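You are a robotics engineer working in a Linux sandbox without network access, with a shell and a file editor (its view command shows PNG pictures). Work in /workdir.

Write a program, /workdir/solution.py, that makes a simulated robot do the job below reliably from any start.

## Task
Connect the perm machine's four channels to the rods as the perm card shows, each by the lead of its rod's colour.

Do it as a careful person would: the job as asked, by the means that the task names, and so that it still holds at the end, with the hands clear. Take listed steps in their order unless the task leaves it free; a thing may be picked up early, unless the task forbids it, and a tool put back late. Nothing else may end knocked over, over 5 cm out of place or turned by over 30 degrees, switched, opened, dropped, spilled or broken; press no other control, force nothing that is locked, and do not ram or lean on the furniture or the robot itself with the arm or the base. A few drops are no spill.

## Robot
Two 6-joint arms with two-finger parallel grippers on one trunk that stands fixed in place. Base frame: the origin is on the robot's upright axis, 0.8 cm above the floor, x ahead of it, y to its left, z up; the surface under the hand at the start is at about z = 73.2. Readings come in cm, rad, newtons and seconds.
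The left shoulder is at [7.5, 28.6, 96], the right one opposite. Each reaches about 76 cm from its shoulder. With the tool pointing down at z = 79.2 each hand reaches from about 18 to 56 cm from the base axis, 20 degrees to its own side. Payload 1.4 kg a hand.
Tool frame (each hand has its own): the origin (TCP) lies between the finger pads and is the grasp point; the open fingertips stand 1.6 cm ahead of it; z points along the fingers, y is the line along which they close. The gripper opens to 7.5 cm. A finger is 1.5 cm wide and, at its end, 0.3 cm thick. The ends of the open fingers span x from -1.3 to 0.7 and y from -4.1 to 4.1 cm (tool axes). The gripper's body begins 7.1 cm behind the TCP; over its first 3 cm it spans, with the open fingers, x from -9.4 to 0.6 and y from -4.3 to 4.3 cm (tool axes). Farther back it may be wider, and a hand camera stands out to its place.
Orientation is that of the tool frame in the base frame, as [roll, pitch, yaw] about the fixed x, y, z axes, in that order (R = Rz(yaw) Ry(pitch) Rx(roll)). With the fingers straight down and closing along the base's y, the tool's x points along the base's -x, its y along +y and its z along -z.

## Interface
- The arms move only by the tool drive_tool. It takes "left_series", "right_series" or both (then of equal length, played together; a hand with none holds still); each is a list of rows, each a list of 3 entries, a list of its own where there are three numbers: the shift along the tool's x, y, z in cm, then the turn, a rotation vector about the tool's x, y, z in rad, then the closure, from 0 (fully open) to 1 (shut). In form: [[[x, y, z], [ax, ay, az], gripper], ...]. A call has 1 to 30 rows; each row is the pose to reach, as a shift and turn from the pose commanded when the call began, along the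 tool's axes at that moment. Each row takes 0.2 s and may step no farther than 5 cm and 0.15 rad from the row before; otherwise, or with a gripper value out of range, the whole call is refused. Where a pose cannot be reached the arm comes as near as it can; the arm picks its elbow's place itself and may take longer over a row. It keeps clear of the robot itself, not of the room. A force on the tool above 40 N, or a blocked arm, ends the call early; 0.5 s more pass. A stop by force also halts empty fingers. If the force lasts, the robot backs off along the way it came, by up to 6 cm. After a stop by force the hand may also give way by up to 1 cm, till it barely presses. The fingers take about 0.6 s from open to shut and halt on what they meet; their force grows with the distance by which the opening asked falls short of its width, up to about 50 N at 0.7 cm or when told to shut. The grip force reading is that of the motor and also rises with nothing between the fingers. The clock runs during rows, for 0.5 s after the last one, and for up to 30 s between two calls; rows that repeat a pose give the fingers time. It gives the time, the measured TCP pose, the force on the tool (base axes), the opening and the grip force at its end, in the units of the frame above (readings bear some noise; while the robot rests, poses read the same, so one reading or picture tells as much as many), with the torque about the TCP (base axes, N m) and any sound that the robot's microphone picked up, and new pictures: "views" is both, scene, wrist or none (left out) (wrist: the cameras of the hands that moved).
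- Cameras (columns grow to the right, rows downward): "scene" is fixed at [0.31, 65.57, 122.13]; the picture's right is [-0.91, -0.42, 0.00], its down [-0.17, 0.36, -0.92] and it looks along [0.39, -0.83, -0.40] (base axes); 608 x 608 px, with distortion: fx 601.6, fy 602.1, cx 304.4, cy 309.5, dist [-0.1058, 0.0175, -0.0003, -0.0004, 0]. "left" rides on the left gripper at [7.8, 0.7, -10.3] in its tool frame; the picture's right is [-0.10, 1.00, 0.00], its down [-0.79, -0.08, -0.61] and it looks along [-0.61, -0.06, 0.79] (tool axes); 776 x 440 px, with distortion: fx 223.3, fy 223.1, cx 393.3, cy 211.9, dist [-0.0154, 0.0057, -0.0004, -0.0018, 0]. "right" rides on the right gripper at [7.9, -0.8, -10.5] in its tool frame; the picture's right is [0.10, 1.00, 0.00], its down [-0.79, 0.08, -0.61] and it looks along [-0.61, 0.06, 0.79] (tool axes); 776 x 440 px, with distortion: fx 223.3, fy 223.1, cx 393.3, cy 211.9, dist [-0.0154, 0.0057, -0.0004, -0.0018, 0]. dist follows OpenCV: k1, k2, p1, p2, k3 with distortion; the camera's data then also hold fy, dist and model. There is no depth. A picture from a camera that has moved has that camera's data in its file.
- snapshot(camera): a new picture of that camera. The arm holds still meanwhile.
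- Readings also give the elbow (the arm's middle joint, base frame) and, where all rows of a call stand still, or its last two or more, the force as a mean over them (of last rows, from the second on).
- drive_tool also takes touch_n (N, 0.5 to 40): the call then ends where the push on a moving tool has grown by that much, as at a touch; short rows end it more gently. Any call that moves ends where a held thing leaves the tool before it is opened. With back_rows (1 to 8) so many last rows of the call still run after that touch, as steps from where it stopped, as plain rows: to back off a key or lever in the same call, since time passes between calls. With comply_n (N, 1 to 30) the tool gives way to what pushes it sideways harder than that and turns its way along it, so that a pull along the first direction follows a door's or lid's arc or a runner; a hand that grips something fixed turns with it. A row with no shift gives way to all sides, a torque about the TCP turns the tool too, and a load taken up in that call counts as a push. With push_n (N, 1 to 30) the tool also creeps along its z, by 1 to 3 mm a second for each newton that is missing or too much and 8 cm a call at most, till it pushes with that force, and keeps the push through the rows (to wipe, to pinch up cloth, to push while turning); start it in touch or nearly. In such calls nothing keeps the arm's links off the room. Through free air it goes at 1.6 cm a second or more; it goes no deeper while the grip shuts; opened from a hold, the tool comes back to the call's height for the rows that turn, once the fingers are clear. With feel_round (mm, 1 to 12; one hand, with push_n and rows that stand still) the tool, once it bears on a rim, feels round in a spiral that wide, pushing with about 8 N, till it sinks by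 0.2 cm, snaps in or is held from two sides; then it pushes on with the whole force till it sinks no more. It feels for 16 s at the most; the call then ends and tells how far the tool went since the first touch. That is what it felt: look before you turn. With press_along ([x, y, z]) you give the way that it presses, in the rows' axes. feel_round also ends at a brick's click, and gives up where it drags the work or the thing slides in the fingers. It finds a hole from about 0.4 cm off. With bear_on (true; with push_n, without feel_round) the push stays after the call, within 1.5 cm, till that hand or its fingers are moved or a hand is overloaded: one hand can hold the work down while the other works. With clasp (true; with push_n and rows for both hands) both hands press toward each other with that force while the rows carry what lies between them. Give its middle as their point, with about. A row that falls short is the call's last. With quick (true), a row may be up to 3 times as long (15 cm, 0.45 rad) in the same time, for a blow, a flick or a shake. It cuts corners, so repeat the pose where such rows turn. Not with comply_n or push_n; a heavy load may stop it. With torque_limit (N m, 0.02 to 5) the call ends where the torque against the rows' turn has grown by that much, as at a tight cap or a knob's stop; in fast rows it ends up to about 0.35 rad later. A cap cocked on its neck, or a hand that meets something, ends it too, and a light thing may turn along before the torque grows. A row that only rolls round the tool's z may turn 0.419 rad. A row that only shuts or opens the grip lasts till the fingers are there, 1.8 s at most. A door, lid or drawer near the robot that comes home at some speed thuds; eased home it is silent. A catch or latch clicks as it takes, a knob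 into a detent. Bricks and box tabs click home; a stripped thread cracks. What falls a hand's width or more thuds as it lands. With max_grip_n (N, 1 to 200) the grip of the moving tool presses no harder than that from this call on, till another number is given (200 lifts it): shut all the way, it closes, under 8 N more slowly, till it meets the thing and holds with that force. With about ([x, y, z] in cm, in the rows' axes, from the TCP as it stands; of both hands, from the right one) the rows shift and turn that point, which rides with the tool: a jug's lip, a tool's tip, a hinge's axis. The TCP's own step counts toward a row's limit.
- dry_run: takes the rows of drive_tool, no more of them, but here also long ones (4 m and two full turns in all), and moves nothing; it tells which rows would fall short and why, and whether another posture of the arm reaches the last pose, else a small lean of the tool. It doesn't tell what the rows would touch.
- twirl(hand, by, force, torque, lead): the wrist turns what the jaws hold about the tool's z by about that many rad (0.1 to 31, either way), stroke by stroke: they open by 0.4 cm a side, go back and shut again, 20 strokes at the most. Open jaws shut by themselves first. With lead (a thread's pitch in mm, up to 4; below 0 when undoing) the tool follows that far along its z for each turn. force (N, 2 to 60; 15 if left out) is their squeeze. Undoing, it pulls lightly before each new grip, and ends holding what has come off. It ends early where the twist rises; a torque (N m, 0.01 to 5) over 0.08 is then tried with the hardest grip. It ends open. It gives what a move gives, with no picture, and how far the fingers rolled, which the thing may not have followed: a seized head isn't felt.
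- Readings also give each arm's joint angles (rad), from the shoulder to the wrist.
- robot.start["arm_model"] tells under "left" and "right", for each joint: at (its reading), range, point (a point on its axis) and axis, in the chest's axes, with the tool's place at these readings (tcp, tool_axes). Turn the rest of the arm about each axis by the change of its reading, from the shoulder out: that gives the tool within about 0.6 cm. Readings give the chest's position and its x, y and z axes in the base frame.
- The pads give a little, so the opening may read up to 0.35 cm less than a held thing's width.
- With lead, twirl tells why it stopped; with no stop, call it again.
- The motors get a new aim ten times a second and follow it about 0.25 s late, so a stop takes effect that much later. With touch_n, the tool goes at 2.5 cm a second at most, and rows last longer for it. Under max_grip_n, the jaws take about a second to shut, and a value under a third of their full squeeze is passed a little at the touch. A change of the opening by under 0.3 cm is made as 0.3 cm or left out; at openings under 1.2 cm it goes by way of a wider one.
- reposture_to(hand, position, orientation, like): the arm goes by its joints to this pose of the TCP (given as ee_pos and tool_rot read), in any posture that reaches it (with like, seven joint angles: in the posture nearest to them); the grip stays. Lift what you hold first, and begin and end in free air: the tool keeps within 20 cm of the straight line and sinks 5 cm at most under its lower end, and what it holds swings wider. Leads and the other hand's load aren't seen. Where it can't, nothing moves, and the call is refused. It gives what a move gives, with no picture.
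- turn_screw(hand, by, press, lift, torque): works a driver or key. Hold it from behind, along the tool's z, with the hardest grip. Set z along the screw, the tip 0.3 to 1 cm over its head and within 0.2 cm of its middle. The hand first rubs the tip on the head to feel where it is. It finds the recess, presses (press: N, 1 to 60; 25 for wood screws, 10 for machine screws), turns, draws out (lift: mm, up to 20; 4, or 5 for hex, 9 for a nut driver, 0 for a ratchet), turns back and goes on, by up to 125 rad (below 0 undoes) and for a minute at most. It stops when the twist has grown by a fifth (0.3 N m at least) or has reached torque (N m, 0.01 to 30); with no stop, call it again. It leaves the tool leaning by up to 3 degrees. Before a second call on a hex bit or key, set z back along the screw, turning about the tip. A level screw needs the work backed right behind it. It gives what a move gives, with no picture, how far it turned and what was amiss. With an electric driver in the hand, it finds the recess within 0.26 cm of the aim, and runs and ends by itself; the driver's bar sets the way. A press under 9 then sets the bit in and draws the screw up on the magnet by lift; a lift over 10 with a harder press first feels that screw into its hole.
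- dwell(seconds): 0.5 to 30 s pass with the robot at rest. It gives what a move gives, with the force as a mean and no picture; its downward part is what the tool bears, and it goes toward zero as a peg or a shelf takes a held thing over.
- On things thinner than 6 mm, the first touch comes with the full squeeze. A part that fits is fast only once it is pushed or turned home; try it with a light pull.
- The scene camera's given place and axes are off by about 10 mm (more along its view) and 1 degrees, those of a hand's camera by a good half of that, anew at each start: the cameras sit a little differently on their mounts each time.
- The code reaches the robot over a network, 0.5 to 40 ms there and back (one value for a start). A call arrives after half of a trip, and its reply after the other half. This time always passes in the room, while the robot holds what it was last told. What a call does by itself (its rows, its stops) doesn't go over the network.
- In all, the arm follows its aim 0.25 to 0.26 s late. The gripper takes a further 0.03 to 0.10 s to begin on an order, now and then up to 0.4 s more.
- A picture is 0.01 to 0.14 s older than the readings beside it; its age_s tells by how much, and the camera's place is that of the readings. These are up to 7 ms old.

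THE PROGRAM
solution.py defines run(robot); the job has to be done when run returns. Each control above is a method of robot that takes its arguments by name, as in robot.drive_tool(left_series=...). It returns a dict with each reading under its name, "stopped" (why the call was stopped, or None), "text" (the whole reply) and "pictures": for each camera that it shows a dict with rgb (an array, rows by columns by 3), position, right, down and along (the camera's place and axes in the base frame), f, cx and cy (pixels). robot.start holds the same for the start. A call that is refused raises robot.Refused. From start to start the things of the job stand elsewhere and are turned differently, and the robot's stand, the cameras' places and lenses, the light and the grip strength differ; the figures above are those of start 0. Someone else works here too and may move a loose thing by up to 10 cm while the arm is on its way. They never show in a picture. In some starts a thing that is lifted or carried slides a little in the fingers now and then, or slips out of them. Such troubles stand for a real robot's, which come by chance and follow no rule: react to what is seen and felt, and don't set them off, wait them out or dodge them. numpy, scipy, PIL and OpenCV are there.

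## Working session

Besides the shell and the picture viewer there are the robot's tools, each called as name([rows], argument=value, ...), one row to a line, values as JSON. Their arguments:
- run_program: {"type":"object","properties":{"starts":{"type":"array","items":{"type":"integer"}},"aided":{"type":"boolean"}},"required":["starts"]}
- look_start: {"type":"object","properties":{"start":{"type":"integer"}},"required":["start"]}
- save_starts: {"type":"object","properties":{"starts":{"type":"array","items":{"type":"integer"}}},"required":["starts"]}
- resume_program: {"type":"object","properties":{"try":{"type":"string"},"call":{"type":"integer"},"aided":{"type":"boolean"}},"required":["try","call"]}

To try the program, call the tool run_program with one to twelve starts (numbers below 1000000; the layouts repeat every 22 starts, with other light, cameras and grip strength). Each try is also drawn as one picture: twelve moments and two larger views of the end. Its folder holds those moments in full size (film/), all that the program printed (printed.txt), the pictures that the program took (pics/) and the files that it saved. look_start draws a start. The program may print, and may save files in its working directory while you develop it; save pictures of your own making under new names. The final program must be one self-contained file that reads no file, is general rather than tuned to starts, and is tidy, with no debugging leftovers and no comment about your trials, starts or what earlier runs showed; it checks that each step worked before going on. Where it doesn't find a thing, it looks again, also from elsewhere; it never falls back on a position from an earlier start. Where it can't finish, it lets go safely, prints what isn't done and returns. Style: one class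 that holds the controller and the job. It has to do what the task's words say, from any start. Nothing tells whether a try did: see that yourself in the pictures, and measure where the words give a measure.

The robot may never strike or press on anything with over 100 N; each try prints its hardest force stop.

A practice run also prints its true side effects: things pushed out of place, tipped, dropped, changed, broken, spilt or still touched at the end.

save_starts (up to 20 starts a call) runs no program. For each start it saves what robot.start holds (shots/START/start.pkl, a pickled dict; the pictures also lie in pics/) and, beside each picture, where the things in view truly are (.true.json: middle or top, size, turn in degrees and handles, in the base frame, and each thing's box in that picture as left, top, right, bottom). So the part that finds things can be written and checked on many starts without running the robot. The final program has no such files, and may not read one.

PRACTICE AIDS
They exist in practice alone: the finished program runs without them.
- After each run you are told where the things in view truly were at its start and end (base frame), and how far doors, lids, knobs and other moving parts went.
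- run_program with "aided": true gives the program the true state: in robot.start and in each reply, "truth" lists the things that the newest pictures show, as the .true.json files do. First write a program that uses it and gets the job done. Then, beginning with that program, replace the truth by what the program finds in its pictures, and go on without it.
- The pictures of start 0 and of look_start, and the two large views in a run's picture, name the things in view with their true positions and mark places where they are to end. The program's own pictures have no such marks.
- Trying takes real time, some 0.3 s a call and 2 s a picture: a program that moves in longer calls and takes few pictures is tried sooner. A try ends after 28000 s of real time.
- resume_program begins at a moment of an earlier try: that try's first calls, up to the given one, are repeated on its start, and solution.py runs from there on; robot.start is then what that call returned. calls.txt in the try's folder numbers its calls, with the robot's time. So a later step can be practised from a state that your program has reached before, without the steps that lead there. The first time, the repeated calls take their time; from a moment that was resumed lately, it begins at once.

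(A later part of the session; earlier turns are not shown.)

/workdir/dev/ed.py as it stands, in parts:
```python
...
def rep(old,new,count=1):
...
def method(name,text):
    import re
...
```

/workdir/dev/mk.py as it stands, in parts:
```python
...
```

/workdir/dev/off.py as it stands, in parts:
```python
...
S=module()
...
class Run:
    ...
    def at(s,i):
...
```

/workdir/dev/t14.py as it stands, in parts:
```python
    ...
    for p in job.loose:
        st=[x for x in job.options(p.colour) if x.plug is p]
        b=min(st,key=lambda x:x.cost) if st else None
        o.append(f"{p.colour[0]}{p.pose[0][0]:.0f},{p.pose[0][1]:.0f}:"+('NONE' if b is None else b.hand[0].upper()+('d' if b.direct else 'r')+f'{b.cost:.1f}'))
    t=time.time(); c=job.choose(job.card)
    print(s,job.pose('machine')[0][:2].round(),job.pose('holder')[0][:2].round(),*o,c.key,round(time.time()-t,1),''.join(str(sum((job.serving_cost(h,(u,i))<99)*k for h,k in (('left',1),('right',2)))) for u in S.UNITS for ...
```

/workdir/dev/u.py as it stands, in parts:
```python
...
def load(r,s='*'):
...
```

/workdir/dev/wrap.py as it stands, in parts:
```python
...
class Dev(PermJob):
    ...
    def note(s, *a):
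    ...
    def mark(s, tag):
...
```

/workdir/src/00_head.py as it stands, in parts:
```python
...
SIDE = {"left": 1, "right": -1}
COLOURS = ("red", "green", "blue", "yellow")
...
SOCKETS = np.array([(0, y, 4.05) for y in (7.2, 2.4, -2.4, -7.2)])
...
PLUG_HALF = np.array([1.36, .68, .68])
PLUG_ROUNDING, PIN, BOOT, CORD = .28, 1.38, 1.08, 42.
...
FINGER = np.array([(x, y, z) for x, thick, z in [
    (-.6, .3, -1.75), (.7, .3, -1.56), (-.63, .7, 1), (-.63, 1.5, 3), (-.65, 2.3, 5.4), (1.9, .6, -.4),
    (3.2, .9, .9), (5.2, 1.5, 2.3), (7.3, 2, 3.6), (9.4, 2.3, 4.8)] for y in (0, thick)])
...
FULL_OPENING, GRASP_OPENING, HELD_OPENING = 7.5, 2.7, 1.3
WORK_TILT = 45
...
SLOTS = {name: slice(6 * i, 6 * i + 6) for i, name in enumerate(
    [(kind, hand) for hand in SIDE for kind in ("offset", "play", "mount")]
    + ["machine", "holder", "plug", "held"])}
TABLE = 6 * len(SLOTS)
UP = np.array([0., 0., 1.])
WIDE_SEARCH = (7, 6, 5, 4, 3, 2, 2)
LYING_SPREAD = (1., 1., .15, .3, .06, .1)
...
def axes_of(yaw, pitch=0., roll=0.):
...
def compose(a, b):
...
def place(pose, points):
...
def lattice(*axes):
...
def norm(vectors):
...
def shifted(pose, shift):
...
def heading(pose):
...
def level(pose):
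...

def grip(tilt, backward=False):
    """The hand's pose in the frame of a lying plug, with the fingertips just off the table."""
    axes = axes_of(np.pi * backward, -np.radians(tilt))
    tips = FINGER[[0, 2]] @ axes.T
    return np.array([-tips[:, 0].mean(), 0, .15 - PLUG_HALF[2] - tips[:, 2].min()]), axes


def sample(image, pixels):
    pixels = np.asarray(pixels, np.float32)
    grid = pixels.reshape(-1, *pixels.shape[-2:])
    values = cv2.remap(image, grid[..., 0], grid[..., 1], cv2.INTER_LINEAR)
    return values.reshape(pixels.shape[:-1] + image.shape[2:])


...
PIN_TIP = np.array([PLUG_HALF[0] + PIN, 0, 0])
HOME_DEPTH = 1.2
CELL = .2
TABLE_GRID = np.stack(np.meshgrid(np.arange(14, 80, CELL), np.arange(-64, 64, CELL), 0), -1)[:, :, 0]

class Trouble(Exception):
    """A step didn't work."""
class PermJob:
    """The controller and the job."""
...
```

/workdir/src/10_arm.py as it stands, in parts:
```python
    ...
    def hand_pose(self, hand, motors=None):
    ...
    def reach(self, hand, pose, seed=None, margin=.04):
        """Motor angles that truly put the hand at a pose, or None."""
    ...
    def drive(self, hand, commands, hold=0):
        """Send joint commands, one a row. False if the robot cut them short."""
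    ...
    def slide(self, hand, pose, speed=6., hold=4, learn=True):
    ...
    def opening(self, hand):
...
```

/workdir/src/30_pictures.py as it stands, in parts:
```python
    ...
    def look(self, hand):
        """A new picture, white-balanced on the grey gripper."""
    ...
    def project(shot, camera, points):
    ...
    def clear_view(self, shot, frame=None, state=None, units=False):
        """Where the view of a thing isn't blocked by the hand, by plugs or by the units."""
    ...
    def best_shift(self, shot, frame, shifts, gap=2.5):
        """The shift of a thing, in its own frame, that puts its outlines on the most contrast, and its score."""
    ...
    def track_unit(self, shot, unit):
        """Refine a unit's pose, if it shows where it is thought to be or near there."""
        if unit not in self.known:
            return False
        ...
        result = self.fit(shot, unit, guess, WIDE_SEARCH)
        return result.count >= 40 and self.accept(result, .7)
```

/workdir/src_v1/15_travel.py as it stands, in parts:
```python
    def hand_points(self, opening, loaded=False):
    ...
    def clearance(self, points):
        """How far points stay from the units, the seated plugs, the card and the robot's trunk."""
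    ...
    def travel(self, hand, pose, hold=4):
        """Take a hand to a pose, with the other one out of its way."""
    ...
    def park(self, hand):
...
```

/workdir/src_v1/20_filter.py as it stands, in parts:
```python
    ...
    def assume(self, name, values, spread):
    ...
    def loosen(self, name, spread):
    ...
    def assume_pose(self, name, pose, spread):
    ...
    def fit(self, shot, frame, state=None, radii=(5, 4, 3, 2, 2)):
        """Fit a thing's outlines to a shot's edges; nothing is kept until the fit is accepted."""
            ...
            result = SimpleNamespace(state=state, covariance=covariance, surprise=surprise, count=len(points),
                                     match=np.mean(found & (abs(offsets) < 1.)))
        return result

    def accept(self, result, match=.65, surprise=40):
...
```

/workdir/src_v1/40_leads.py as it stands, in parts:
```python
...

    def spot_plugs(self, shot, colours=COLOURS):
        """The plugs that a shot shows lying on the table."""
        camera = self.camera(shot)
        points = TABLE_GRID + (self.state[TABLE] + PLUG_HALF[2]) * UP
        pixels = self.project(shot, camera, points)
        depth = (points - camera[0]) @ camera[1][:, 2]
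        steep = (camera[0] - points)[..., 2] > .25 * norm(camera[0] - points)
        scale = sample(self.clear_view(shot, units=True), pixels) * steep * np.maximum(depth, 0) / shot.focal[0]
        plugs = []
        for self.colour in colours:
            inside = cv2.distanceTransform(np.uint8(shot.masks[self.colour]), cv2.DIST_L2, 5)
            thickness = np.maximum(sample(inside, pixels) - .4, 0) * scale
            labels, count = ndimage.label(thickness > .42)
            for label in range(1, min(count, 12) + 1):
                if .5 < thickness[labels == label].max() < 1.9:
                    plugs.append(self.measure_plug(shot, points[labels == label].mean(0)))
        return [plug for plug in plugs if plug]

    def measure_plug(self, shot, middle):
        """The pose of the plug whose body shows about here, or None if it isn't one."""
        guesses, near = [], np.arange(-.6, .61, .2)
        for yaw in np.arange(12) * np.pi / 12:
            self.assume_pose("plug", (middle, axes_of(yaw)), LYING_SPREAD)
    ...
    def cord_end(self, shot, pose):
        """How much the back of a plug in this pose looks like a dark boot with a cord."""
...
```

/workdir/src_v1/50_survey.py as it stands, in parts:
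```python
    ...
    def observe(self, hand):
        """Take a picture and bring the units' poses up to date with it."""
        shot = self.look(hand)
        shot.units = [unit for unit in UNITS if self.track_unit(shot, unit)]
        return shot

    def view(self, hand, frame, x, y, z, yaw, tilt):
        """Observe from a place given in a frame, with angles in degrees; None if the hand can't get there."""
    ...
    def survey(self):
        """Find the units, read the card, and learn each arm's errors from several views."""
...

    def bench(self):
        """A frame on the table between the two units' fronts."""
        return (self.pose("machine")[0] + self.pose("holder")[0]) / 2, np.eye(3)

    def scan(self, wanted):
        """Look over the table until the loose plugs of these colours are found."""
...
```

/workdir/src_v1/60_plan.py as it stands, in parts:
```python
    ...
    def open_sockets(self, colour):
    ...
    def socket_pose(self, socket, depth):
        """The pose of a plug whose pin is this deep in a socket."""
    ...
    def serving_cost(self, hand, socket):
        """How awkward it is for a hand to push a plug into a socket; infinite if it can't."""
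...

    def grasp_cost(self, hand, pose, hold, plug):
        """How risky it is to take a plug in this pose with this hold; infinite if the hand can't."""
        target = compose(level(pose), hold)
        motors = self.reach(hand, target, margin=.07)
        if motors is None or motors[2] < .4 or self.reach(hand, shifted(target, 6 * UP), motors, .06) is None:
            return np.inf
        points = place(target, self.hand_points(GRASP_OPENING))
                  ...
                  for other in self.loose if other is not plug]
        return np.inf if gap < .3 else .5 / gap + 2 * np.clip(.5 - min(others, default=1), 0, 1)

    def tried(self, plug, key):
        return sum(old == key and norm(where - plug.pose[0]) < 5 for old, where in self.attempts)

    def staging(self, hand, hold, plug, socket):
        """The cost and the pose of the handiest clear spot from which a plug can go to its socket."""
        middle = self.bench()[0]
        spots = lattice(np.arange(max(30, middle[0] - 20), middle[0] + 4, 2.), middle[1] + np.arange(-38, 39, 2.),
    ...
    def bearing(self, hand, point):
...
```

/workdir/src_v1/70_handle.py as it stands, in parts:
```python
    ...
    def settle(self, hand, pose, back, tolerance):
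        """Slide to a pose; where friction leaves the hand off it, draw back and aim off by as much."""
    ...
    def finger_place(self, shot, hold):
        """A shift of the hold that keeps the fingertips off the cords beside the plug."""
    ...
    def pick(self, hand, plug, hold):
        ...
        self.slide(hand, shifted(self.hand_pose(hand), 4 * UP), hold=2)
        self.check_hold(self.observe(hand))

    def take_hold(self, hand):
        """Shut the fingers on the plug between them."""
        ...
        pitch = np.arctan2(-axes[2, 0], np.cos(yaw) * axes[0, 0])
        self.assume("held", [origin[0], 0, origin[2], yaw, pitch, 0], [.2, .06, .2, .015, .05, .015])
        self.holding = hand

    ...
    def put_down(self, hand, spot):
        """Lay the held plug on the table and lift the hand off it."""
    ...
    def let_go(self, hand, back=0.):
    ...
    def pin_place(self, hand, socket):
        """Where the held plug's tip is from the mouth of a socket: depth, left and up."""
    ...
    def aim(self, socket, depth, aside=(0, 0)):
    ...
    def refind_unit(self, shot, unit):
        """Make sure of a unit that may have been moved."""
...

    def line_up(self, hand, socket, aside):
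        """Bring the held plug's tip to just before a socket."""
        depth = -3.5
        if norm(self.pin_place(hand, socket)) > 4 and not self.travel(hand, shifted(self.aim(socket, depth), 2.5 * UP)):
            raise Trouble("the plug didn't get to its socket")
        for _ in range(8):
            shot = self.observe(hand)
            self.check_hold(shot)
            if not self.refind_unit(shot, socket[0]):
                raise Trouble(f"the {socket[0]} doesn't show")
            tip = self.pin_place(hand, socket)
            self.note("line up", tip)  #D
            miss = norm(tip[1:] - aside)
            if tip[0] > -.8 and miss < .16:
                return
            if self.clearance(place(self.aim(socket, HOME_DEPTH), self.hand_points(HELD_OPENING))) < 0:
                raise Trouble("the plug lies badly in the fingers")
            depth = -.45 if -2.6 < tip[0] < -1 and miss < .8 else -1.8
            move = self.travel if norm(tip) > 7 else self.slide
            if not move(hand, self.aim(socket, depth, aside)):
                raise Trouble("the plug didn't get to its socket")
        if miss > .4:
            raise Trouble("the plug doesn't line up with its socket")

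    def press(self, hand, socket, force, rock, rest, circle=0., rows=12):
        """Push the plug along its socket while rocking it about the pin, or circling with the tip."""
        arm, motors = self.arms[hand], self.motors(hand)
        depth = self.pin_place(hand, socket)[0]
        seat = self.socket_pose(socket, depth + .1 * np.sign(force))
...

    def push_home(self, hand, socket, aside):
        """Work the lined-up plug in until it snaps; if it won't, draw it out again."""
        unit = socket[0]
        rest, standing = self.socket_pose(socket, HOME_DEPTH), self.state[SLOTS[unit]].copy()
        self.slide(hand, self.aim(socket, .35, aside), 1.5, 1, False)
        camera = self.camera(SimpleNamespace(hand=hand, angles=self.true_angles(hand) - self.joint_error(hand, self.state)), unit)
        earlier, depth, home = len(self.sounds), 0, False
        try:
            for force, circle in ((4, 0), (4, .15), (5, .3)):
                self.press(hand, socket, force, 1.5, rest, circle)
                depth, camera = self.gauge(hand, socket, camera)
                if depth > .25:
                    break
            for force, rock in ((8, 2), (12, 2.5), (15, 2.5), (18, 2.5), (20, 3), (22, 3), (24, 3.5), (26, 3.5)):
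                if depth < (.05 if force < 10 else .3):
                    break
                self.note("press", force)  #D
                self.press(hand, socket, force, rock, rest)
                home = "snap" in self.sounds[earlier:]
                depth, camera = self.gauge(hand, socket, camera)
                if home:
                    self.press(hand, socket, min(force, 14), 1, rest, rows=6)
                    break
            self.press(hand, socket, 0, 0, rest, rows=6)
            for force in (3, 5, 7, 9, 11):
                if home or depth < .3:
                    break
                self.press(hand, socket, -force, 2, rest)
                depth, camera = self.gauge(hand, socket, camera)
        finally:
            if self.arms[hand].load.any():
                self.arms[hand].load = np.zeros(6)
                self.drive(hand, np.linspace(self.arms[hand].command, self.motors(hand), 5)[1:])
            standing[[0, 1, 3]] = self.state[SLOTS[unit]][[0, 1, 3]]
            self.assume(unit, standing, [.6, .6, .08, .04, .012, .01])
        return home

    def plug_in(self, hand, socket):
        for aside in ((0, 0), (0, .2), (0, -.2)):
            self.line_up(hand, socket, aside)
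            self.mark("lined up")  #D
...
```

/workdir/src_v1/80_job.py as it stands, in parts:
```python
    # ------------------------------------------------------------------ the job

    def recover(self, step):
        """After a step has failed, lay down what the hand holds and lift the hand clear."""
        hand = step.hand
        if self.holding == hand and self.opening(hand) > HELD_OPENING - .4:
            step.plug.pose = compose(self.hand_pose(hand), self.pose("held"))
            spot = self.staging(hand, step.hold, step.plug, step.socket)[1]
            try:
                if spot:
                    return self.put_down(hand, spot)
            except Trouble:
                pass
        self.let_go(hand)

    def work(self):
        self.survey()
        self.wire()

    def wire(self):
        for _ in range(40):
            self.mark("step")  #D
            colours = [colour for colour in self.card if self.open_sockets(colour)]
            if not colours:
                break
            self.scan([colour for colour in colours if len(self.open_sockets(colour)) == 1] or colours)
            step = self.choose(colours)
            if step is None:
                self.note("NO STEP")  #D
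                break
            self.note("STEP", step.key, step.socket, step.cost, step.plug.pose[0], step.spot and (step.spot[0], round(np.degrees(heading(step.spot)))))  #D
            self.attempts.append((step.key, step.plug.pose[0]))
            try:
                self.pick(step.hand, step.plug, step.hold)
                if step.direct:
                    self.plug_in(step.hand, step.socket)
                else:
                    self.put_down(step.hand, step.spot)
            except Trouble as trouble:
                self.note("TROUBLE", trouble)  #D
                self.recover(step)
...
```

View /workdir/v/a.png

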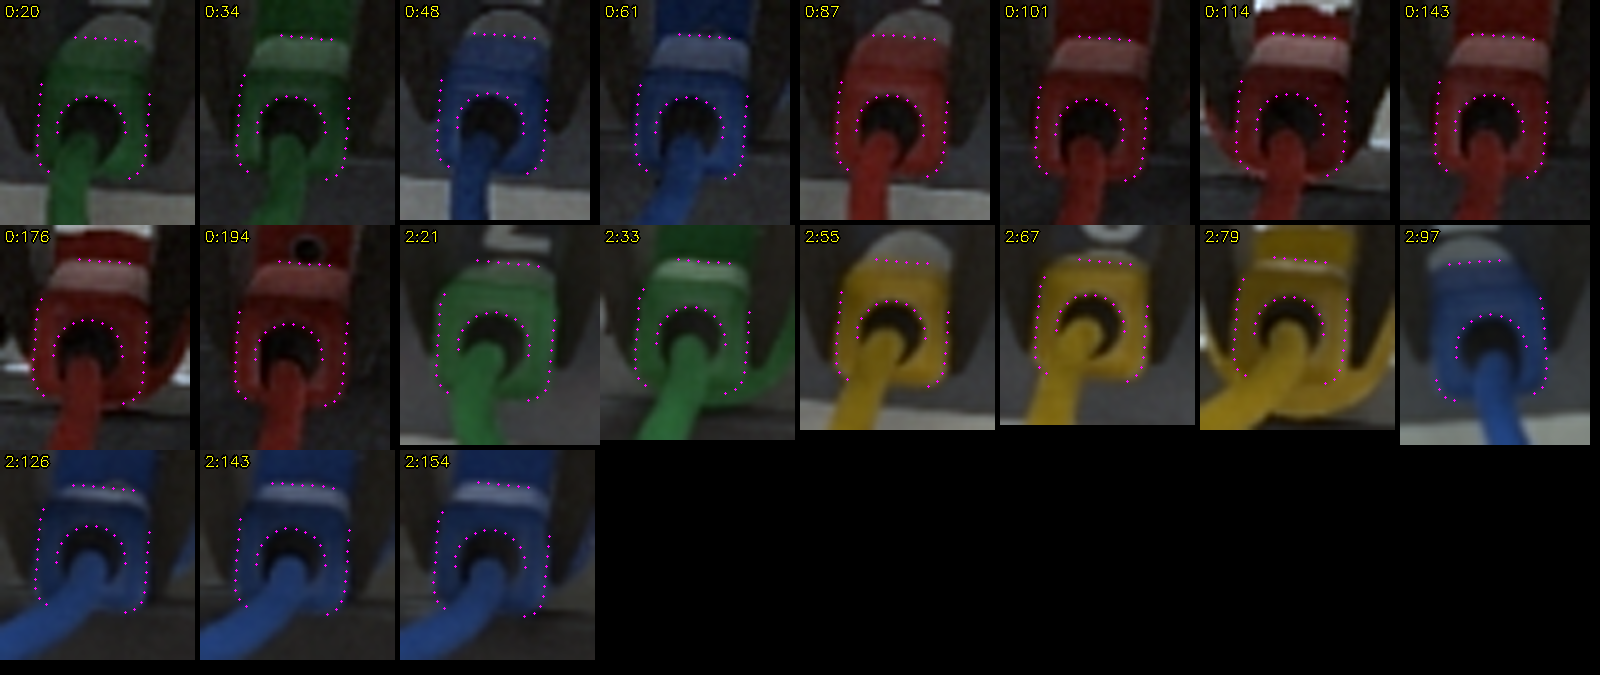

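```bash
cd /workdir/dev; python - <<'E'
from ed import *
rep("match=np.mean(found & (abs(offsets) < 1.)))","match=np.mean(found & (abs(offsets) < np.maximum(1, 1.3 * noise))))")
rep("return result.count >= 40 and self.accept(result, .7)","return result.count >= 40 and self.accept(result, .68)")
method("spot_plugs",'''
    def spot_plugs(self, shot, colours=COLOURS):
        """The plugs that a shot shows lying on the table."""
        camera = self.camera(shot)
        points = TABLE_GRID + (self.state[TABLE] + PLUG_HALF[2]) * UP
        pixels = self.project(shot, camera, points)
        depth = (points - camera[0]) @ camera[1][:, 2]
        steep = (camera[0] - points)[..., 2] > .25 * norm(camera[0] - points)
        scale = sample(self.clear_view(shot, units=True), pixels) * steep * np.maximum(depth, 0) / shot.focal[0]
        bridge = cv2.getStructuringElement(cv2.MORPH_ELLIPSE, (9, 9))
        plugs = []
        for self.colour in colours:
            mask = cv2.morphologyEx(np.uint8(shot.masks[self.colour]), cv2.MORPH_CLOSE, bridge)
            thickness = np.maximum(sample(cv2.distanceTransform(mask, cv2.DIST_L2, 5), pixels) - .4, 0) * scale
            labels, count = ndimage.label(thickness > .42)
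            for label in range(1, min(count, 15) + 1):
                blob = labels == label
                if .5 < thickness[blob].max() < 1.9:
                    middle = np.average(points[blob], 0, thickness[blob] - .4)
                    plugs.append(self.measure_plug(shot, middle, np.arange(12) * np.pi / 12, .8))
        return [plug for plug in plugs if plug]
''')
method("measure_plug",'''
    def fit_plug(self, shot, middle, yaws, radius):
        """Fit a lying plug near a point, starting from the best of these headings."""
        guesses, near = [], np.arange(-radius, radius + .01, .2)
        for yaw in yaws:
            self.assume_pose("plug", (middle, axes_of(yaw)), LYING_SPREAD)
            shift, score = self.best_shift(shot, "plug", lattice(near, near, [0]), 2)
            guesses.append((score, yaw, middle + axes_of(yaw) @ shift))
        _, yaw, middle = max(guesses, key=lambda guess: guess[0])
        self.assume_pose("plug", (middle, axes_of(yaw)), LYING_SPREAD)
        return self.fit(shot, "plug", radii=(3, 3, 2, 2))

    def measure_plug(self, shot, middle):
        """The pose of the plug whose body shows about here, or None if it isn't one."""
        if self.fit_plug(shot, middle, np.arange(12) * np.pi / 12, .8).match < .4:
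            return None
        middle, yaw = self.pose("plug")[0], heading(self.pose("plug"))
        ends = [self.cord_end(shot, (middle, axes_of(yaw + half))) for half in (0, np.pi)]
        result = self.fit_plug(shot, middle, yaw + np.pi * np.argmax(ends) + np.array([-.2, 0, .2]), .4)
        if result.match < .72 or result.surprise > 25 or max(ends) < .6:
            return None
        pose, camera = self.pose("plug", result.state), self.camera(shot, "plug", result.state)
        axis = self.project(shot, camera, lattice(np.linspace(-3, 3, 9), [0], [0]))
        body = self.project(shot, camera, lattice(np.linspace(-1, 1, 6), (-.4, 0, .4), (-.4, 0, .4)))
        filled = sample(shot.masks[self.colour], body).mean()
        if sample(self.clear_view(shot), axis).min() < .5 or filled < .35:
            return None
        quality = result.match * filled * min(1, .3 + abs(ends[0] - ends[1])) / norm(camera[0])
        return SimpleNamespace(colour=self.colour, pose=level(pose), quality=quality)
''')
rep("self.measure_plug(shot, middle, np.arange(12) * np.pi / 12, .8))","self.measure_plug(shot, middle))")

s=open('/workdir/src/00_head.py').read()
a=s.index("def grip("); b=s.index("def sample(")
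s=s[:a]+'''def grip(tilt, backward=False, lean=0):
    """The hand's pose in the frame of a lying plug, with the fingertips just off the table."""
    axes, lean = axes_of(np.pi * backward, -np.radians(tilt)), np.radians(lean)
    tips = FINGER[[0, 2]] @ axes.T
    height = (.15 - PLUG_HALF[2] + 1.1 * abs(np.sin(lean))) / np.cos(lean) - tips[:, 2].min()
    return compose((np.zeros(3), axes_of(0, 0, lean)), (np.array([-tips[:, 0].mean(), 0, height]), axes))


'''+s[b:]
open('/workdir/src/00_head.py','w').write(s)

method("pick",'''
    def hover(self, hand, plug, hold):
        """Bring the open hand over a plug and find the plug again from there."""
        self.colour = plug.colour
        self.arms[hand].closure = 1 - GRASP_OPENING / FULL_OPENING
        for _ in range(3):
            if not self.travel(hand, shifted(compose(plug.pose, hold), 6 * UP)):
                raise Trouble("the hand didn't get over the plug")
            shot = self.observe(hand)
            if not self.accept(self.fit_plug(shot, plug.pose[0], heading(plug.pose) + np.arange(-3, 4) * .2, 2), .6):
                raise Trouble("the plug isn't where it was")
            before, plug.pose = plug.pose, level(self.pose("plug"))
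            self.note("hover", plug.pose[0] - before[0], np.degrees(heading(plug.pose) - heading(before)))  #D
            if self.grasp_cost(hand, plug.pose, hold, plug, 0) == np.inf:
                break
            if before[1][:, 0] @ plug.pose[1][:, 0] > .97:
                return shot
        raise Trouble("the plug can't be taken as it lies")

    def pick(self, hand, plug, hold):
        """Take a lying plug, looking at it again on the way down."""
        hold = shifted(hold, self.finger_place(self.hover(hand, plug, hold), hold))
        if not self.slide(hand, shifted(compose(plug.pose, hold), 2 * UP)):
            raise Trouble("the hand can't get down to the plug")
        self.loosen("plug", [.05, .05, .02, .02, .01, .01])
        result = self.fit(self.observe(hand), "plug", radii=WIDE_SEARCH)
        self.note("plug", result.count, result.match, result.surprise, getattr(result, "state", self.state)[SLOTS["plug"]])  #D
        if not self.accept(result, .5):
            raise Trouble("the plug doesn't show between the fingers")
        self.settle(hand, compose(level(self.pose("plug")), hold), 1.6 * UP, (.3, .3, .16))
        self.take_hold(hand)
        self.slide(hand, shifted(self.hand_pose(hand), 4 * UP), hold=3, learn=False)
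        self.check_hold(self.observe(hand), .15)
''')
rep("""self.assume("held", [origin[0], 0, origin[2], yaw, pitch, 0], [.2, .06, .2, .015, .05, .015])""","""self.assume("held", [origin[0], 0, origin[2], yaw, pitch, 0], np.zeros(6))""")
method("check_hold",'''
    def check_hold(self, shot, doubt=.01):
        """Measure how the plug lies in the fingers, as it may have slid."""
        if self.opening(shot.hand) < HELD_OPENING - .4:
            self.holding = None
            raise Trouble("the plug slipped out of the fingers")
        slot, axes = SLOTS["held"], self.pose("held")[1]
        values = self.state[slot] * [1, 1, 1, 0, 1, 0] + [0, 0, 0, np.pi * (axes[1, 1] < 0), 0, 0]
        for along, across, pitch, radii, match in ((doubt, doubt + .1, .04, (4, 3, 2, 2), .7),
                                                   (.2, .5, .15, WIDE_SEARCH, .6)):
            self.assume("held", values, [0, 0, 0, .015, pitch, .015])
            self.covariance[slot, slot][:3, :3] = axes @ np.diag(np.square([along, .05, across])) @ axes.T
            result = self.fit(shot, "held", radii=radii)
            self.note("held" if pitch < .1 else "HELD again", result.count, result.match, result.surprise, getattr(result, "state", self.state)[slot], self.opening(shot.hand))  #D
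            if self.accept(result, match, 16):
                return
''')
method("line_up",'''
    def line_up(self, hand, socket, aside):
        """Bring the held plug's tip to just before a socket."""
        if norm(self.pin_place(hand, socket)) > 4 and not self.travel(hand, shifted(self.aim(socket, -3.5), 2.5 * UP)):
            raise Trouble("the plug didn't get to its socket")
        lead = np.zeros(2)
        for number in range(12):
            shot = self.observe(hand)
            if not self.refind_unit(shot, socket[0]):
                raise Trouble(f"the {socket[0]} doesn't show")
            tip = self.pin_place(hand, socket)
            shot.backdrop = socket[0] if tip[0] > -2.6 and norm(tip[1:]) < .8 else None
            self.check_hold(shot)
            tip = self.pin_place(hand, socket)
            self.note("line up", tip)  #D
            miss = tip[1:] - aside
            if tip[0] > -1 and norm(miss) < .1 + .025 * number:
                return
            if tip[0] > -1:
                lead -= .4 * np.clip(miss, -.3, .3)
            if self.clearance(place(self.aim(socket, HOME_DEPTH), self.hand_points(HELD_OPENING))) < -.1:
                raise Trouble("the plug lies badly in the fingers")
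            depth = -.55 if -2.6 < tip[0] < -1 and norm(miss) < .8 else -1.9
            move = self.travel if norm(tip) > 7 else self.slide
            if not move(hand, self.aim(socket, depth, aside + lead)):
                raise Trouble("the plug didn't get to its socket")
        raise Trouble("the plug doesn't line up with its socket")
''')
rep("""        shot = self.look(hand)
        self.check_hold(shot)
        unit = socket[0]
""","""        shot = self.look(hand)
        shot.backdrop = unit = socket[0]
        self.check_hold(shot)
""")
method("push_home",'''
    def push_home(self, hand, socket, aside):
        """Work the lined-up plug in until it snaps; if it won't, draw it out again."""
        unit, arm = socket[0], self.arms[hand]
        rest, standing = self.socket_pose(socket, HOME_DEPTH), self.state[SLOTS[unit]].copy()
        self.slide(hand, self.aim(socket, .35, aside), 1.5, 1, False)
        earlier = len(self.sounds)

        def work(force, rock, circle=0.):
            before = self.hand_pose(hand)
            self.note("press", force)  #D
            self.press(hand, socket, force, rock, rest, circle)
            return self.gauge(hand, socket, before)

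        try:
            first = work(3, 1)
            for circle in (.15, .3):
                self.press(hand, socket, 4, 1.5, rest, circle)
                depth = work(8, 2)
                entered = depth > min(first + .18, .55)
                if entered:
                    break
            for force, rock in PUSHES if entered else ():
                depth = work(force, rock)
                if "snap" in self.sounds[earlier:]:
                    self.press(hand, socket, min(force, 14), 1, rest, rows=6)
                    self.press(hand, socket, 0, 0, rest, rows=6)
                    return True
                if depth < .25:
                    break
            self.press(hand, socket, 0, 0, rest, rows=6)
            for force in (3, 5, 7, 9, 11):
                if entered and depth > .3:
                    depth = work(-force, 2)
            return False
        finally:
            if arm.load.any():
                arm.load = np.zeros(6)
                self.drive(hand, np.linspace(arm.command, self.motors(hand), 5)[1:])
            standing[[0, 1, 3]] = self.state[SLOTS[unit]][[0, 1, 3]]
            self.assume(unit, standing, [.6, .6, .08, .04, .012, .01])
''')
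method("gauge",'''
    def gauge(self, hand, socket, before):
        """The pin's depth; the unit may have gone along with the hand since that was at `before`."""
        shot = self.look(hand)
        shot.backdrop = unit = socket[0]
        self.check_hold(shot)
        stood = self.pose(unit)
        moved = self.hand_pose(hand)[0] - before[0]
        mouth = place(stood, SOCKETS[socket[1]]) + moved * [1, 1, 0]
        guesses = [(mouth - axes @ SOCKETS[socket[1]], axes)
                   for axes in (axes_of(heading(stood) + yaw) for yaw in (0, .08, -.08))]
        results = []
        for pose in [stood] + guesses:
            self.assume_pose(unit, pose, [.6, .4, .3, .05, .03, .03])
            results.append(self.fit(shot, unit, radii=WIDE_SEARCH))
            if results[-1].match > .85:
                break
        if not self.accept(max(results, key=lambda result: result.match), .55):
            self.assume_pose(unit, guesses[0], [.6, .4, .3, .05, .03, .03])
            self.track_unit(shot, unit)
        self.note("gauge", self.pin_place(hand, socket), "unit", self.state[SLOTS[unit]][:3], np.degrees(self.state[SLOTS[unit]][3:]), "F", self.reading[hand + "_force"], np.array([r.match for r in results]))  #D
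        return self.pin_place(hand, socket)[0]
''')
rep("HOME_DEPTH = 1.2\n","HOME_DEPTH = 1.2\nPUSHES = ((12, 2.5), (15, 2.5), (18, 2.5), (20, 3), (21, 3), (22, 3), (24, 3.5), (26, 3.5), (28, 3.5))  # N, degrees\n")

rep("def grasp_cost(self, hand, pose, hold, plug):","def grasp_cost(self, hand, pose, hold, plug, care=1):")
rep("""        motors = self.reach(hand, target, margin=.07)
        if motors is None or motors[2] < .4 or self.reach(hand, shifted(target, 6 * UP), motors, .06) is None:
""","""        margin = .04 + .05 * care
        motors = self.reach(hand, target, margin=margin)
        if motors is None or motors[2] < .4 * care or self.reach(hand, shifted(target, 6 * UP), motors, margin) is None:
""")
rep("return np.inf if gap < .3 else .5 / gap + ","return np.inf if gap < .05 + .3 * care else .5 / gap + ")
method("options",'''
    def ends(self, colour):
        """A lead's loose plugs, each with its socket: the left plug goes to the machine."""
        sockets = self.open_sockets(colour)
        plugs = sorted((plug for plug in self.loose if plug.colour == colour), key=lambda plug: -plug.quality)
        plugs = sorted(plugs[:len(sockets)], key=lambda plug: -plug.pose[0][1])
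        if len(plugs) == 1 and len(sockets) == 2 and plugs[0].pose[0][1] < self.bench()[1]:
            sockets = sockets[1:]
        return list(zip(plugs, sockets))

    def covering_cost(self, plug, socket):
        """How much a cord that arches out of this socket would lie over the other loose plugs."""
        mouth = place(self.pose(socket[0]), SOCKETS[socket[1]])
        inward = -1 if socket[0] == "machine" else 1
        span = 20
        if len(self.open_sockets(plug.colour)) == 1:
            span = 3 + np.ptp([place(self.pose(unit), SOCKETS[index])[1] for unit, index in self.sockets(plug.colour)])
        cost = 0
        for other in self.loose:
            before, inside = (other.pose[0] - mouth)[:2] * [-1, inward]
            if other is not plug and inside < span:
                cost += np.clip(1 + inside / 5, 0, 1) * np.interp(before, (12, 24), (4, 2))
        return cost

    def options(self, plug, socket):
        """The ways to go on with a plug: into its socket, or first to a spot where that can be done."""
        steps, covering = [], self.covering_cost(plug, socket)
        for hand in SIDE:
            ways = [((WORK_TILT, False, 0), self.serving_cost(hand, socket))]
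            ways += [((tilt, backward, lean), 2 + tilt / 200 + abs(lean) / 20 + .3 * self.bearing(hand, plug.pose[0]) ** 2)
                     for tilt, backward, lean in itertools.product((0, 20, 40), (False, True), (0, 20, -20))]
            for way, cost in ways:
                key = plug.colour, hand, way
                cost += covering + self.grasp_cost(hand, plug.pose, grip(*way), plug) + self.tried(plug, key)
                steps.append(SimpleNamespace(cost=cost + .3 * (hand not in self.at_work), hand=hand, plug=plug,
                                             socket=socket, way=way, key=key, spot=None))
        return [step for step in steps if step.cost < np.inf]
''')
method("tried",'''
    def tried(self, plug, key):
        """The cost of doing again what has been done with a plug in about this place."""
        return sum(1.2 * (old == key) + .15 * (old[0] == key[0])
                   for old, where in self.attempts if norm(where - plug.pose[0]) < 5)
''')
method("choose",'''
    def choose(self):
        """The best next step, or None."""
        steps = [step for colour in self.card for end in self.ends(colour) for step in self.options(*end)]
        for step in sorted(steps, key=lambda step: step.cost)[:25]:
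            if step.way[0] == WORK_TILT:
                return step
            step.spot = self.staging(step)
            if step.spot:
                return step
        return None
''')
method("staging",'''
    def staging(self, step):
        """The pose of the handiest clear spot from which a step's plug can go to its socket, or None."""
        plug, middle = step.plug, self.bench()
        spots = lattice(np.arange(max(30, middle[0] - 20), middle[0] + 4, 2.), middle[1] + np.arange(-38, 39, 2.),
                        np.radians(np.arange(-100, 101, 20)))
        ahead = np.c_[np.cos(spots[:, 2]), np.sin(spots[:, 2])]
        aside = ahead[:, ::-1] * [-1, 1]
        room = np.min([self.room((spots[:, :2] + x * ahead + y * aside)[None])[0]
                       for x, y in ((-2, 0), (0, -1), (0, 1), (2, 0))], 0)
        moves = spots[:, :2] - plug.pose[0][:2]
        turning = abs((spots[:, 2] - heading(plug.pose) + np.pi) % (2 * np.pi) - np.pi)
        slack = np.maximum(-moves @ plug.pose[1][:2, 0], 0)
        costs = .7 * turning + .04 * norm(moves) + .05 * slack + np.maximum(1.5 - room, 0)
        for other in set(self.sockets(plug.colour)) & set(self.seated):
            anchor = place(self.socket_pose(other, HOME_DEPTH), [-5, 0, 0])[:2]
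            costs[norm(spots[:, :2] - 5 * ahead - anchor) > CORD - 9] = np.inf
        servers = [hand for hand in SIDE if self.serving_cost(hand, step.socket) < np.inf]
        for i in np.argsort(costs)[:900]:
            origin = np.array([*spots[i, :2], self.state[TABLE] + PLUG_HALF[2]])
            poses = [(origin, axes_of(spots[i, 2] + spring)) for spring in (.4, -.4, 0)]
            if costs[i] < np.inf and any(
                    abs(spots[i, 2] - self.bearing(hand, origin)) < 1.75
                    and all(self.grasp_cost(hand, pose, grip(WORK_TILT), plug) < .4 for pose in poses)
                    for hand in servers) and self.grasp_cost(step.hand, poses[2], grip(*step.way[:2]), plug) < .6:
                return poses[2]
        return None
''')
method("bench",'''
    def bench(self):
        """The point on the table between the two units' fronts."""
        return (self.pose("machine")[0] + self.pose("holder")[0]) / 2
''')
method("scan",'''
    def scan(self, thorough):
        """Look over the table until the loose plugs are found; if need be and `thorough`, with both hands."""
        first = min(self.at_work, default="left")
        other = "left" if first == "right" else "right"
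        frame = self.bench() * [.5, 1, 1] + [9, 0, 0], np.eye(3)
        views = [(first, 0, 8, 15, 0, 8), (first, 0, -6, 13, -25, 22), (first, 0, 26, 14, 15, 10),
                 (first, 4, 36, 16, -30, 20), (other, 0, 20, 14, 0, 8), (other, 4, 34, 16, -30, 20),
                 (other, -5, 0, 14, 30, 15)]
        wanted = [colour for colour in COLOURS if self.open_sockets(colour)]
        self.loose, covered = [], np.zeros(TABLE_GRID.shape[:2], bool)
        for hand, x, y, z, yaw, tilt in views if thorough else views[:2]:
            self.arms[hand].closure = .9
            shot = self.view(hand, frame, x, y * SIDE[hand], z, yaw * SIDE[hand], tilt)
            if shot is None:
                continue
            for plug in self.spot_plugs(shot, wanted):
                twins = [old for old in self.loose if old.colour == plug.colour and norm(old.pose[0] - plug.pose[0]) < 3]
                if all(plug.quality > old.quality for old in twins):
                    self.loose = [old for old in self.loose if not any(old is twin for twin in twins)] + [plug]
            pixels = self.project(shot, self.camera(shot), TABLE_GRID + (self.state[TABLE] + .3) * UP)
            covered |= sample(sum(shot.masks.values()) * self.clear_view(shot, units=True), pixels) > .4
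            if all(len(self.ends(colour)) == len(self.open_sockets(colour)) for colour in wanted):
                break
        self.cords = cv2.distanceTransform(np.uint8(~covered), cv2.DIST_L2, 5) * CELL
        self.note("scan", " ".join(f"{p.colour[0]}({p.pose[0][0]:.1f},{p.pose[0][1]:.1f},{np.degrees(heading(p.pose)):.0f})" for p in self.loose), shot and shot.units)  #D
''')
open('/workdir/src/80_job.py','w').write('''    # ------------------------------------------------------------------ the job

    def recover(self, step):
        """After a step has failed, lay down what the hand holds and lift the hand clear."""
        hand = step.hand
        if self.holding == hand and self.opening(hand) > HELD_OPENING - .4:
            step.plug.pose = compose(self.hand_pose(hand), self.pose("held"))
            spot = self.staging(step)
            try:
                if spot:
                    return self.put_down(hand, spot)
            except Trouble:
                pass
        self.let_go(hand)

    def work(self):
        self.survey()
        self.wire()

    def wire(self):
        for _ in range(24):
            self.mark("step")  #D
            if len(self.seated) == 8:
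                break
            self.scan(not self.attempts)
            step = self.choose()
            if step is None:
                self.scan(True)
                step = self.choose()
            if step is None:
                self.note("NO STEP")  #D
                break
            self.note("STEP", step.key, step.socket, step.cost, step.plug.pose[0], step.spot and (step.spot[0], round(np.degrees(heading(step.spot)))))  #D
            self.attempts.append((step.key, step.plug.pose[0]))
            try:
                self.pick(step.hand, step.plug, grip(*step.way))
                if step.spot:
                    self.put_down(step.hand, step.spot)
                else:
                    self.plug_in(step.hand, step.socket)
            except Trouble as trouble:
                self.note("TROUBLE", trouble)  #D
                self.recover(step)
        for hand in sorted(self.at_work):
            self.park(hand)
        print("seated", len(self.seated), "steps", len(self.attempts), self.sounds.replace("snap", "s"))  #D


def run(robot):
    PermJob(robot).work()
''')
E
cat > t18.py <<'E'
from off import *
import re
P=lambda l:int(re.search(r' p(\d+)',l).group(1))
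for st in (0,2):
    R=Run(11,st); L=open(R.dir+'/notes.txt').read().splitlines()
    for i in ([12,26,42,55,67,68,69,70,71,72,209,210,211,250,304] if st==0 else [13,27,47,61,87]):
        job,shot=R.at(i); [job.track_unit(shot,u) for u in S.UNITS]; t=time.time(); ps=job.spot_plugs(shot)
        print(st,i," ".join(f"{p.colour[0]}({p.pose[0][0]:.1f},{p.pose[0][1]:.1f},{np.degrees(S.heading(p.pose)):.0f};{100*p.quality:.1f})" for p in ps),round(time.time()-t,1))
    o=[]
    for l in [l for l in L if 'STEP' in l][:22]:
        job,shot=R.at(P(l)+1); [job.track_unit(shot,u) for u in S.UNITS]; job.colour=job.attempts[-1][0][0]
        p=min(job.loose,key=lambda p:S.norm(p.pose[0]-job.attempts[-1][1]))
        r=job.fit_plug(shot,p.pose[0],S.heading(p.pose)+np.arange(-3,4)*.2,2); q=job.pose('plug',r.state)
        o.append(f"{P(l)+1}:{r.match:.2f},{S.norm(q[0]-p.pose[0]):.1f},{np.degrees(S.heading(q)-S.heading(p.pose)):.0f}")
    print(*o)
E
python t18.py
sed -i 's/st=\[x for x in job.options(p.colour) if x.plug is p\]/st=[x for e in job.ends(p.colour) if e[0] is p for x in job.options(*e)]/; s/b.direct/b.way[0]==45/; s/job.choose(job.card)/job.choose()/' t14.py; python t14.py
```

```text
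0 12 r(35.7,-41.0,-81;2.5) r(28.3,4.4,100;2.6) g(43.7,-31.9,-83;2.6) g(37.7,13.7,97;2.0) b(36.9,-26.7,-81;3.1) b(30.7,19.1,97;1.8) y(52.5,-42.8,-71;2.1) y(38.7,0.8,108;2.6) 0.7
0 26 y(38.0,0.5,94;7.6) 0.2
0 42 r(35.5,-40.9,-82;2.5) r(28.3,4.7,100;2.6) b(36.7,-26.5,-83;3.2) b(30.7,19.3,97;1.9) y(52.3,-42.8,-73;2.1) y(37.8,0.2,117;2.0) 0.5
0 55 r(35.5,-40.9,-81;2.5) r(28.4,4.6,100;2.6) b(37.6,-29.5,-76;2.9) y(52.3,-42.9,-72;2.0) y(37.8,0.2,117;1.9) 0.4
0 67 r(35.6,-40.9,-81;2.5) r(28.3,4.6,100;2.6) y(52.4,-42.9,-72;2.1) y(38.0,0.1,109;0.9) 0.3
0 68 r(28.3,4.7,100;3.7) 0.2
0 69 r(35.5,-40.9,-81;3.5) 0.2
0 70 r(28.2,4.7,99;4.1) 0.1
0 71 r(28.2,4.7,99;2.5) 0.2
0 72 r(28.4,4.8,100;2.5) y(52.3,-42.8,-73;1.8) 0.3
0 209 y(52.3,-42.8,-72;2.1) y(38.1,0.2,96;1.0) 0.3
0 210 y(37.8,0.1,119;1.7) 0.1
0 211  0.2
0 250 y(46.2,-40.5,-18;1.3) y(38.8,-0.7,113;1.8) 0.2
0 304 y(49.6,-34.7,98;2.5) y(44.1,-4.9,97;2.1) 0.2
13:0.95,0.3,1 15:0.95,0.1,-0 29:0.93,0.1,1 43:0.96,0.5,-1 56:0.96,0.2,0 74:1.00,0.1,-1 82:1.00,0.1,-1 96:1.00,0.2,-0 109:1.00,0.0,-0 117:1.00,0.0,-0 124:1.00,0.1,-1 131:1.00,0.1,0 138:1.00,0.1,-0 171:1.00,0.0,-0 179:1.00,0.1,0 184:0.93,0.1,1 189:1.00,0.2,-0 216:0.85,0.2,3 226:0.96,0.2,-1 238:1.00,0.2,2 251:1.00,0.1,-1 264:1.00,0.1,-0
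2 13 r(36.2,-38.0,-95;2.9) r(39.8,8.1,86;2.4) g(47.7,-31.0,-88;2.8) g(46.9,15.1,94;1.7) b(40.5,-20.1,-105;3.7) b(52.6,24.2,77;1.3) y(46.3,-22.4,-110;3.3) y(45.0,21.8,65;1.8) 0.7
2 27 r(35.9,-37.9,-96;2.9) r(40.0,8.0,86;2.4) g(47.8,-32.5,-85;2.5) b(40.4,-20.0,-106;3.7) b(53.0,24.2,73;1.3) y(46.1,-23.3,-82;3.2) y(45.4,21.9,64;1.8) 0.7
2 47 r(35.9,-37.2,-88;2.9) r(39.8,7.9,64;2.5) b(40.3,-20.0,-106;3.7) b(53.1,24.3,72;1.4) y(46.1,-23.3,-82;3.3) y(45.4,21.9,65;1.9) 0.6
2 61 r(35.8,-37.3,-88;2.9) r(39.7,7.9,64;2.5) b(40.3,-20.1,-106;3.7) b(53.0,24.2,74;1.3) y(47.8,-25.5,-50;2.9) y(51.4,-3.2,-9;2.5) 0.5
2 87 r(35.8,-37.3,-88;2.9) r(39.8,7.9,64;2.5) b(40.3,-20.1,-106;3.7) b(53.0,24.2,72;1.2) 0.4
14:0.98,0.2,-0 16:0.89,0.2,-0 28:0.98,0.1,0 48:0.95,0.2,-0 50:1.00,0.5,1 62:1.00,0.2,-0 74:1.00,0.2,1 88:1.00,0.2,-0 90:1.00,0.1,0 92:1.00,0.6,4 104:0.96,0.2,-2 108:1.00,0.2,-1 114:1.00,0.1,-0 121:1.00,0.0,0 133:1.00,0.2,-2 138:1.00,0.1,1 145:1.00,0.0,-3 149:1.00,0.1,-2 163:1.00,0.1,-0 165:1.00,0.1,0 167:1.00,0.2,-0 169:0.91,0.1,-0
0 [47.  2.] [ 48. -23.] r28,5:Rd0.4 r35,-41:Rd0.1 b31,20:Rd8.1 b37,-27:Rr2.1 y39,1:Rd0.8 y52,-43:Rr8.4 g38,14:Rd7.7 g43,-32:Rd4.6 ('red', 'right', (45, False, 0)) 1.0 33333222
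1 [47.  7.] [ 50. -18.] r25,22:Rd0.6 r32,-24:Rr2.1 b30,18:Rd5.0 b37,-28:Rd3.9 y37,6:Rd0.8 y53,-37:Rr10.9 g34,24:Rd4.9 g45,-21:Rd4.4 ('red', 'right', (45, False, 0)) 1.0 33333222
2 [56.  1.] [ 53. -23.] r40,7:Rd7.5 r35,-39:Rd5.6 b53,23:Ld3.7 b40,-21:Rr6.1 y46,21:Rd3.7 y46,-24:Rr8.5 g47,14:Rd1.2 g47,-32:Rd0.5 ('green', 'right', (45, False, 0)) 1.0 33332222
3 [50.  8.] [ 50. -15.] r34,18:Rd4.3 r33,-28:Ld4.8 b30,33:Lr4.0 b36,-13:Rr3.5 y35,24:Rd4.4 y39,-22:Rr9.6 g42,25:Lr2.1 g46,-21:Rr2.9 ('green', 'left', (0, False, 0)) 1.4 13333322
4 unit missing
5 [50. 15.] [ 48. -10.] r32,18:Rd0.7 r40,-28:Rd1.2 b40,34:Ld7.9 b36,-13:Ld4.3 y41,18:Rd1.2 y45,-28:Rd8.9 g44,33:Lr8.9 g46,-13:Rr3.5 ('red', 'right', (45, False, 0)) 1.0 11333332
6 [48. 10.] [ 51. -15.] r32,6:Rd4.7 r44,-37:Rd5.7 b32,31:Lr6.9 b40,-15:Rr3.2 y36,20:Rd4.0 y44,-25:Rr10.4 g46,25:Lr5.8 g47,-21:Rr5.6 ('blue', 'right', (0, True, 0)) 1.5 33333322
7 [48.  2.] [ 49. -23.] r31,7:Rd4.5 r31,-39:Rd3.8 b39,21:Rd3.9 b36,-25:Rr10.1 y50,20:Lr2.3 y40,-25:Rr9.9 g43,25:Lr3.6 g45,-21:Rr3.4 ('yellow', 'left', (40, True, 0)) 1.8 33332222
8 unit missing
9 [52.  4.] [ 50. -19.] r37,12:Rd4.4 r36,-34:Rd1.2 b33,21:Rd3.5 b34,-25:Rr7.6 y38,26:Rd1.1 y40,-20:Rr9.5 g42,22:Rd0.8 g46,-24:Rr2.8 ('green', 'right', (45, False, 0)) 1.1 33333222
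10 [52. -1.] [ 52. -23.] r35,4:Rd8.3 r40,-42:Rd1.1 b44,20:Rd3.9 b48,-26:Rd5.9 y44,12:Rd0.6 y38,-33:Rr10.1 g47,22:Lr4.1 g46,-24:Rr6.8 ('yellow', 'right', (45, False, 0)) 1.0 33332222
11 [52. 11.] [ 54. -12.] r34,31:Rd7.3 r33,-16:Ld3.3 b43,27:Ld4.7 b38,-20:Rr8.2 y44,14:Rd0.9 y54,-32:Rd11.2 g44,34:Ld3.7 g51,-12:Rr7.5 ('yellow', 'right', (45, False, 0)) 1.1 13333322
12 [47. -1.] [ 46. -27.] r31,13:Rd3.7 r27,-34:Rr4.6 b34,21:Rd0.8 b30,-25:Rr2.9 y38,14:Rd0.6 y37,-33:Rd9.1 g41,11:Rd0.8 g40,-35:Rd0.5 ('green', 'right', (45, False, 0)) 1.0 33332222
13 [56. -6.] [ 53. -30.] r40,10:Rd0.2 r34,-36:Rd0.0 b47,11:Rd4.8 b40,-35:Rr2.9 y49,-6:Rd1.3 y57,-52:Rr11.3 g52,6:Lr6.7 g46,-40:Rd4.5 ('red', 'right', (45, False, 0)) 1.0 33322222
14 [52.  4.] [ 55. -19.] r31,10:Rd0.4 r35,-37:Rd0.1 b39,22:Rd8.1 b40,-25:Rr4.1 y40,8:Rd0.6 y52,-37:Rd7.9 g44,22:Lr5.8 g44,-24:Rd4.0 ('red', 'right', (45, False, 0)) 1.1 33332222
15 [49. -3.] [ 48. -26.] r33,11:Rd8.2 r31,-35:Rd4.2 b41,16:Rd0.8 b36,-29:Rd4.1 y42,9:Rd4.8 y38,-36:Rd10.2 g34,25:Rd0.9 g43,-21:Rr2.3 ('blue', 'right', (45, False, 0)) 1.0 33332222
16 [49. -5.] [ 46. -30.] r31,-3:Rd2.8 r31,-49:Rd2.9 b33,19:Rd7.6 b27,-27:Rr5.0 y40,-0:Rd3.3 y45,-47:Rr9.1 g44,13:Lr7.7 g39,-33:Rr5.8 ('red', 'right', (45, False, 0)) 1.2 33332222
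17 [54.  4.] [ 54. -22.] r36,6:Rd4.2 r41,-41:Rd4.0 b40,28:Lr5.9 b41,-19:Rr2.1 y45,15:Rd1.2 y43,-32:Rd7.4 g49,16:Rd4.0 g49,-30:Rr3.1 ('yellow', 'right', (45, False, 0)) 1.0 33332222
18 [48. 14.] [ 47. -10.] r32,19:Rd4.3 r29,-28:Ld0.9 b37,34:Ld9.2 b34,-13:Ld0.9 y39,17:Ld0.3 y46,-25:Rr5.8 g42,24:Lr8.0 g42,-22:Ld5.2 ('yellow', 'left', (45, False, 0)) 1.1 11333332
19 unit missing
20 [46.  2.] [ 48. -23.] r28,1:Rd4.5 r34,-45:Rd1.7 b40,22:Rd12.4 b34,-24:Rr2.1 y36,8:Rd2.8 y37,-38:Rd3.7 g41,6:Lr6.9 g48,-40:Rr4.9 ('red', 'right', (45, False, 0)) 1.1 33332222
21 unit missing
```

```bash
cd /workdir/dev; python mk.py dev; cat > steps.py <<'E'
import sys,glob,re
for d in sorted(glob.glob(f'/workdir/runs/{int(sys.argv[1]):03d}_start{sys.argv[2] if len(sys.argv)>2 else "*"}')):
    o=d.split('/')[-1]+':'
    for l in open(d+'/notes.txt'):
        h=re.match(r'\[(c\d+) (p-?\d+)',l); h=h and h.group(1)+h.group(2)
        if '] STEP' in l:
            m=re.search(r"\('(\w)\w+', '(\w)\w+', \((.*?)\)\) \('(\w)\w+', (\d)",l)
            if m: o+=f" {m[1]}{m[2].upper()}{m[4]}{m[5]}"+('' if m[3].startswith('45') else '~'+m[3].replace(', False, ','f').replace(', True, ','b'))
            else: o+=' '+l.strip()[:90]
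        elif 'TROUBLE' in l: o+=f" [{h} {l.split('TROUBLE ')[1].strip()}]"
        elif 'SOUND' in l: s=l.split("'")[3]; o+='✓' if s=='snap' else f'<{s} {h}>'
        elif 'STOP' in l: o+=f"<{'blk' if 'blocked' in l else 'force' if 'limit' in l else 'reach' if 'None' in l else l.split('STOP')[1][:90]} {h}>"
        elif 'HELD again' in l: o+=f'(h {h})'
        elif 'NO STEP' in l or 'Error' in l or 'Trouble' in l or 'NOTE' in l: o+=' !!'+l.strip()[:120]
    print(o)
E
```

```text
1370 lines
```

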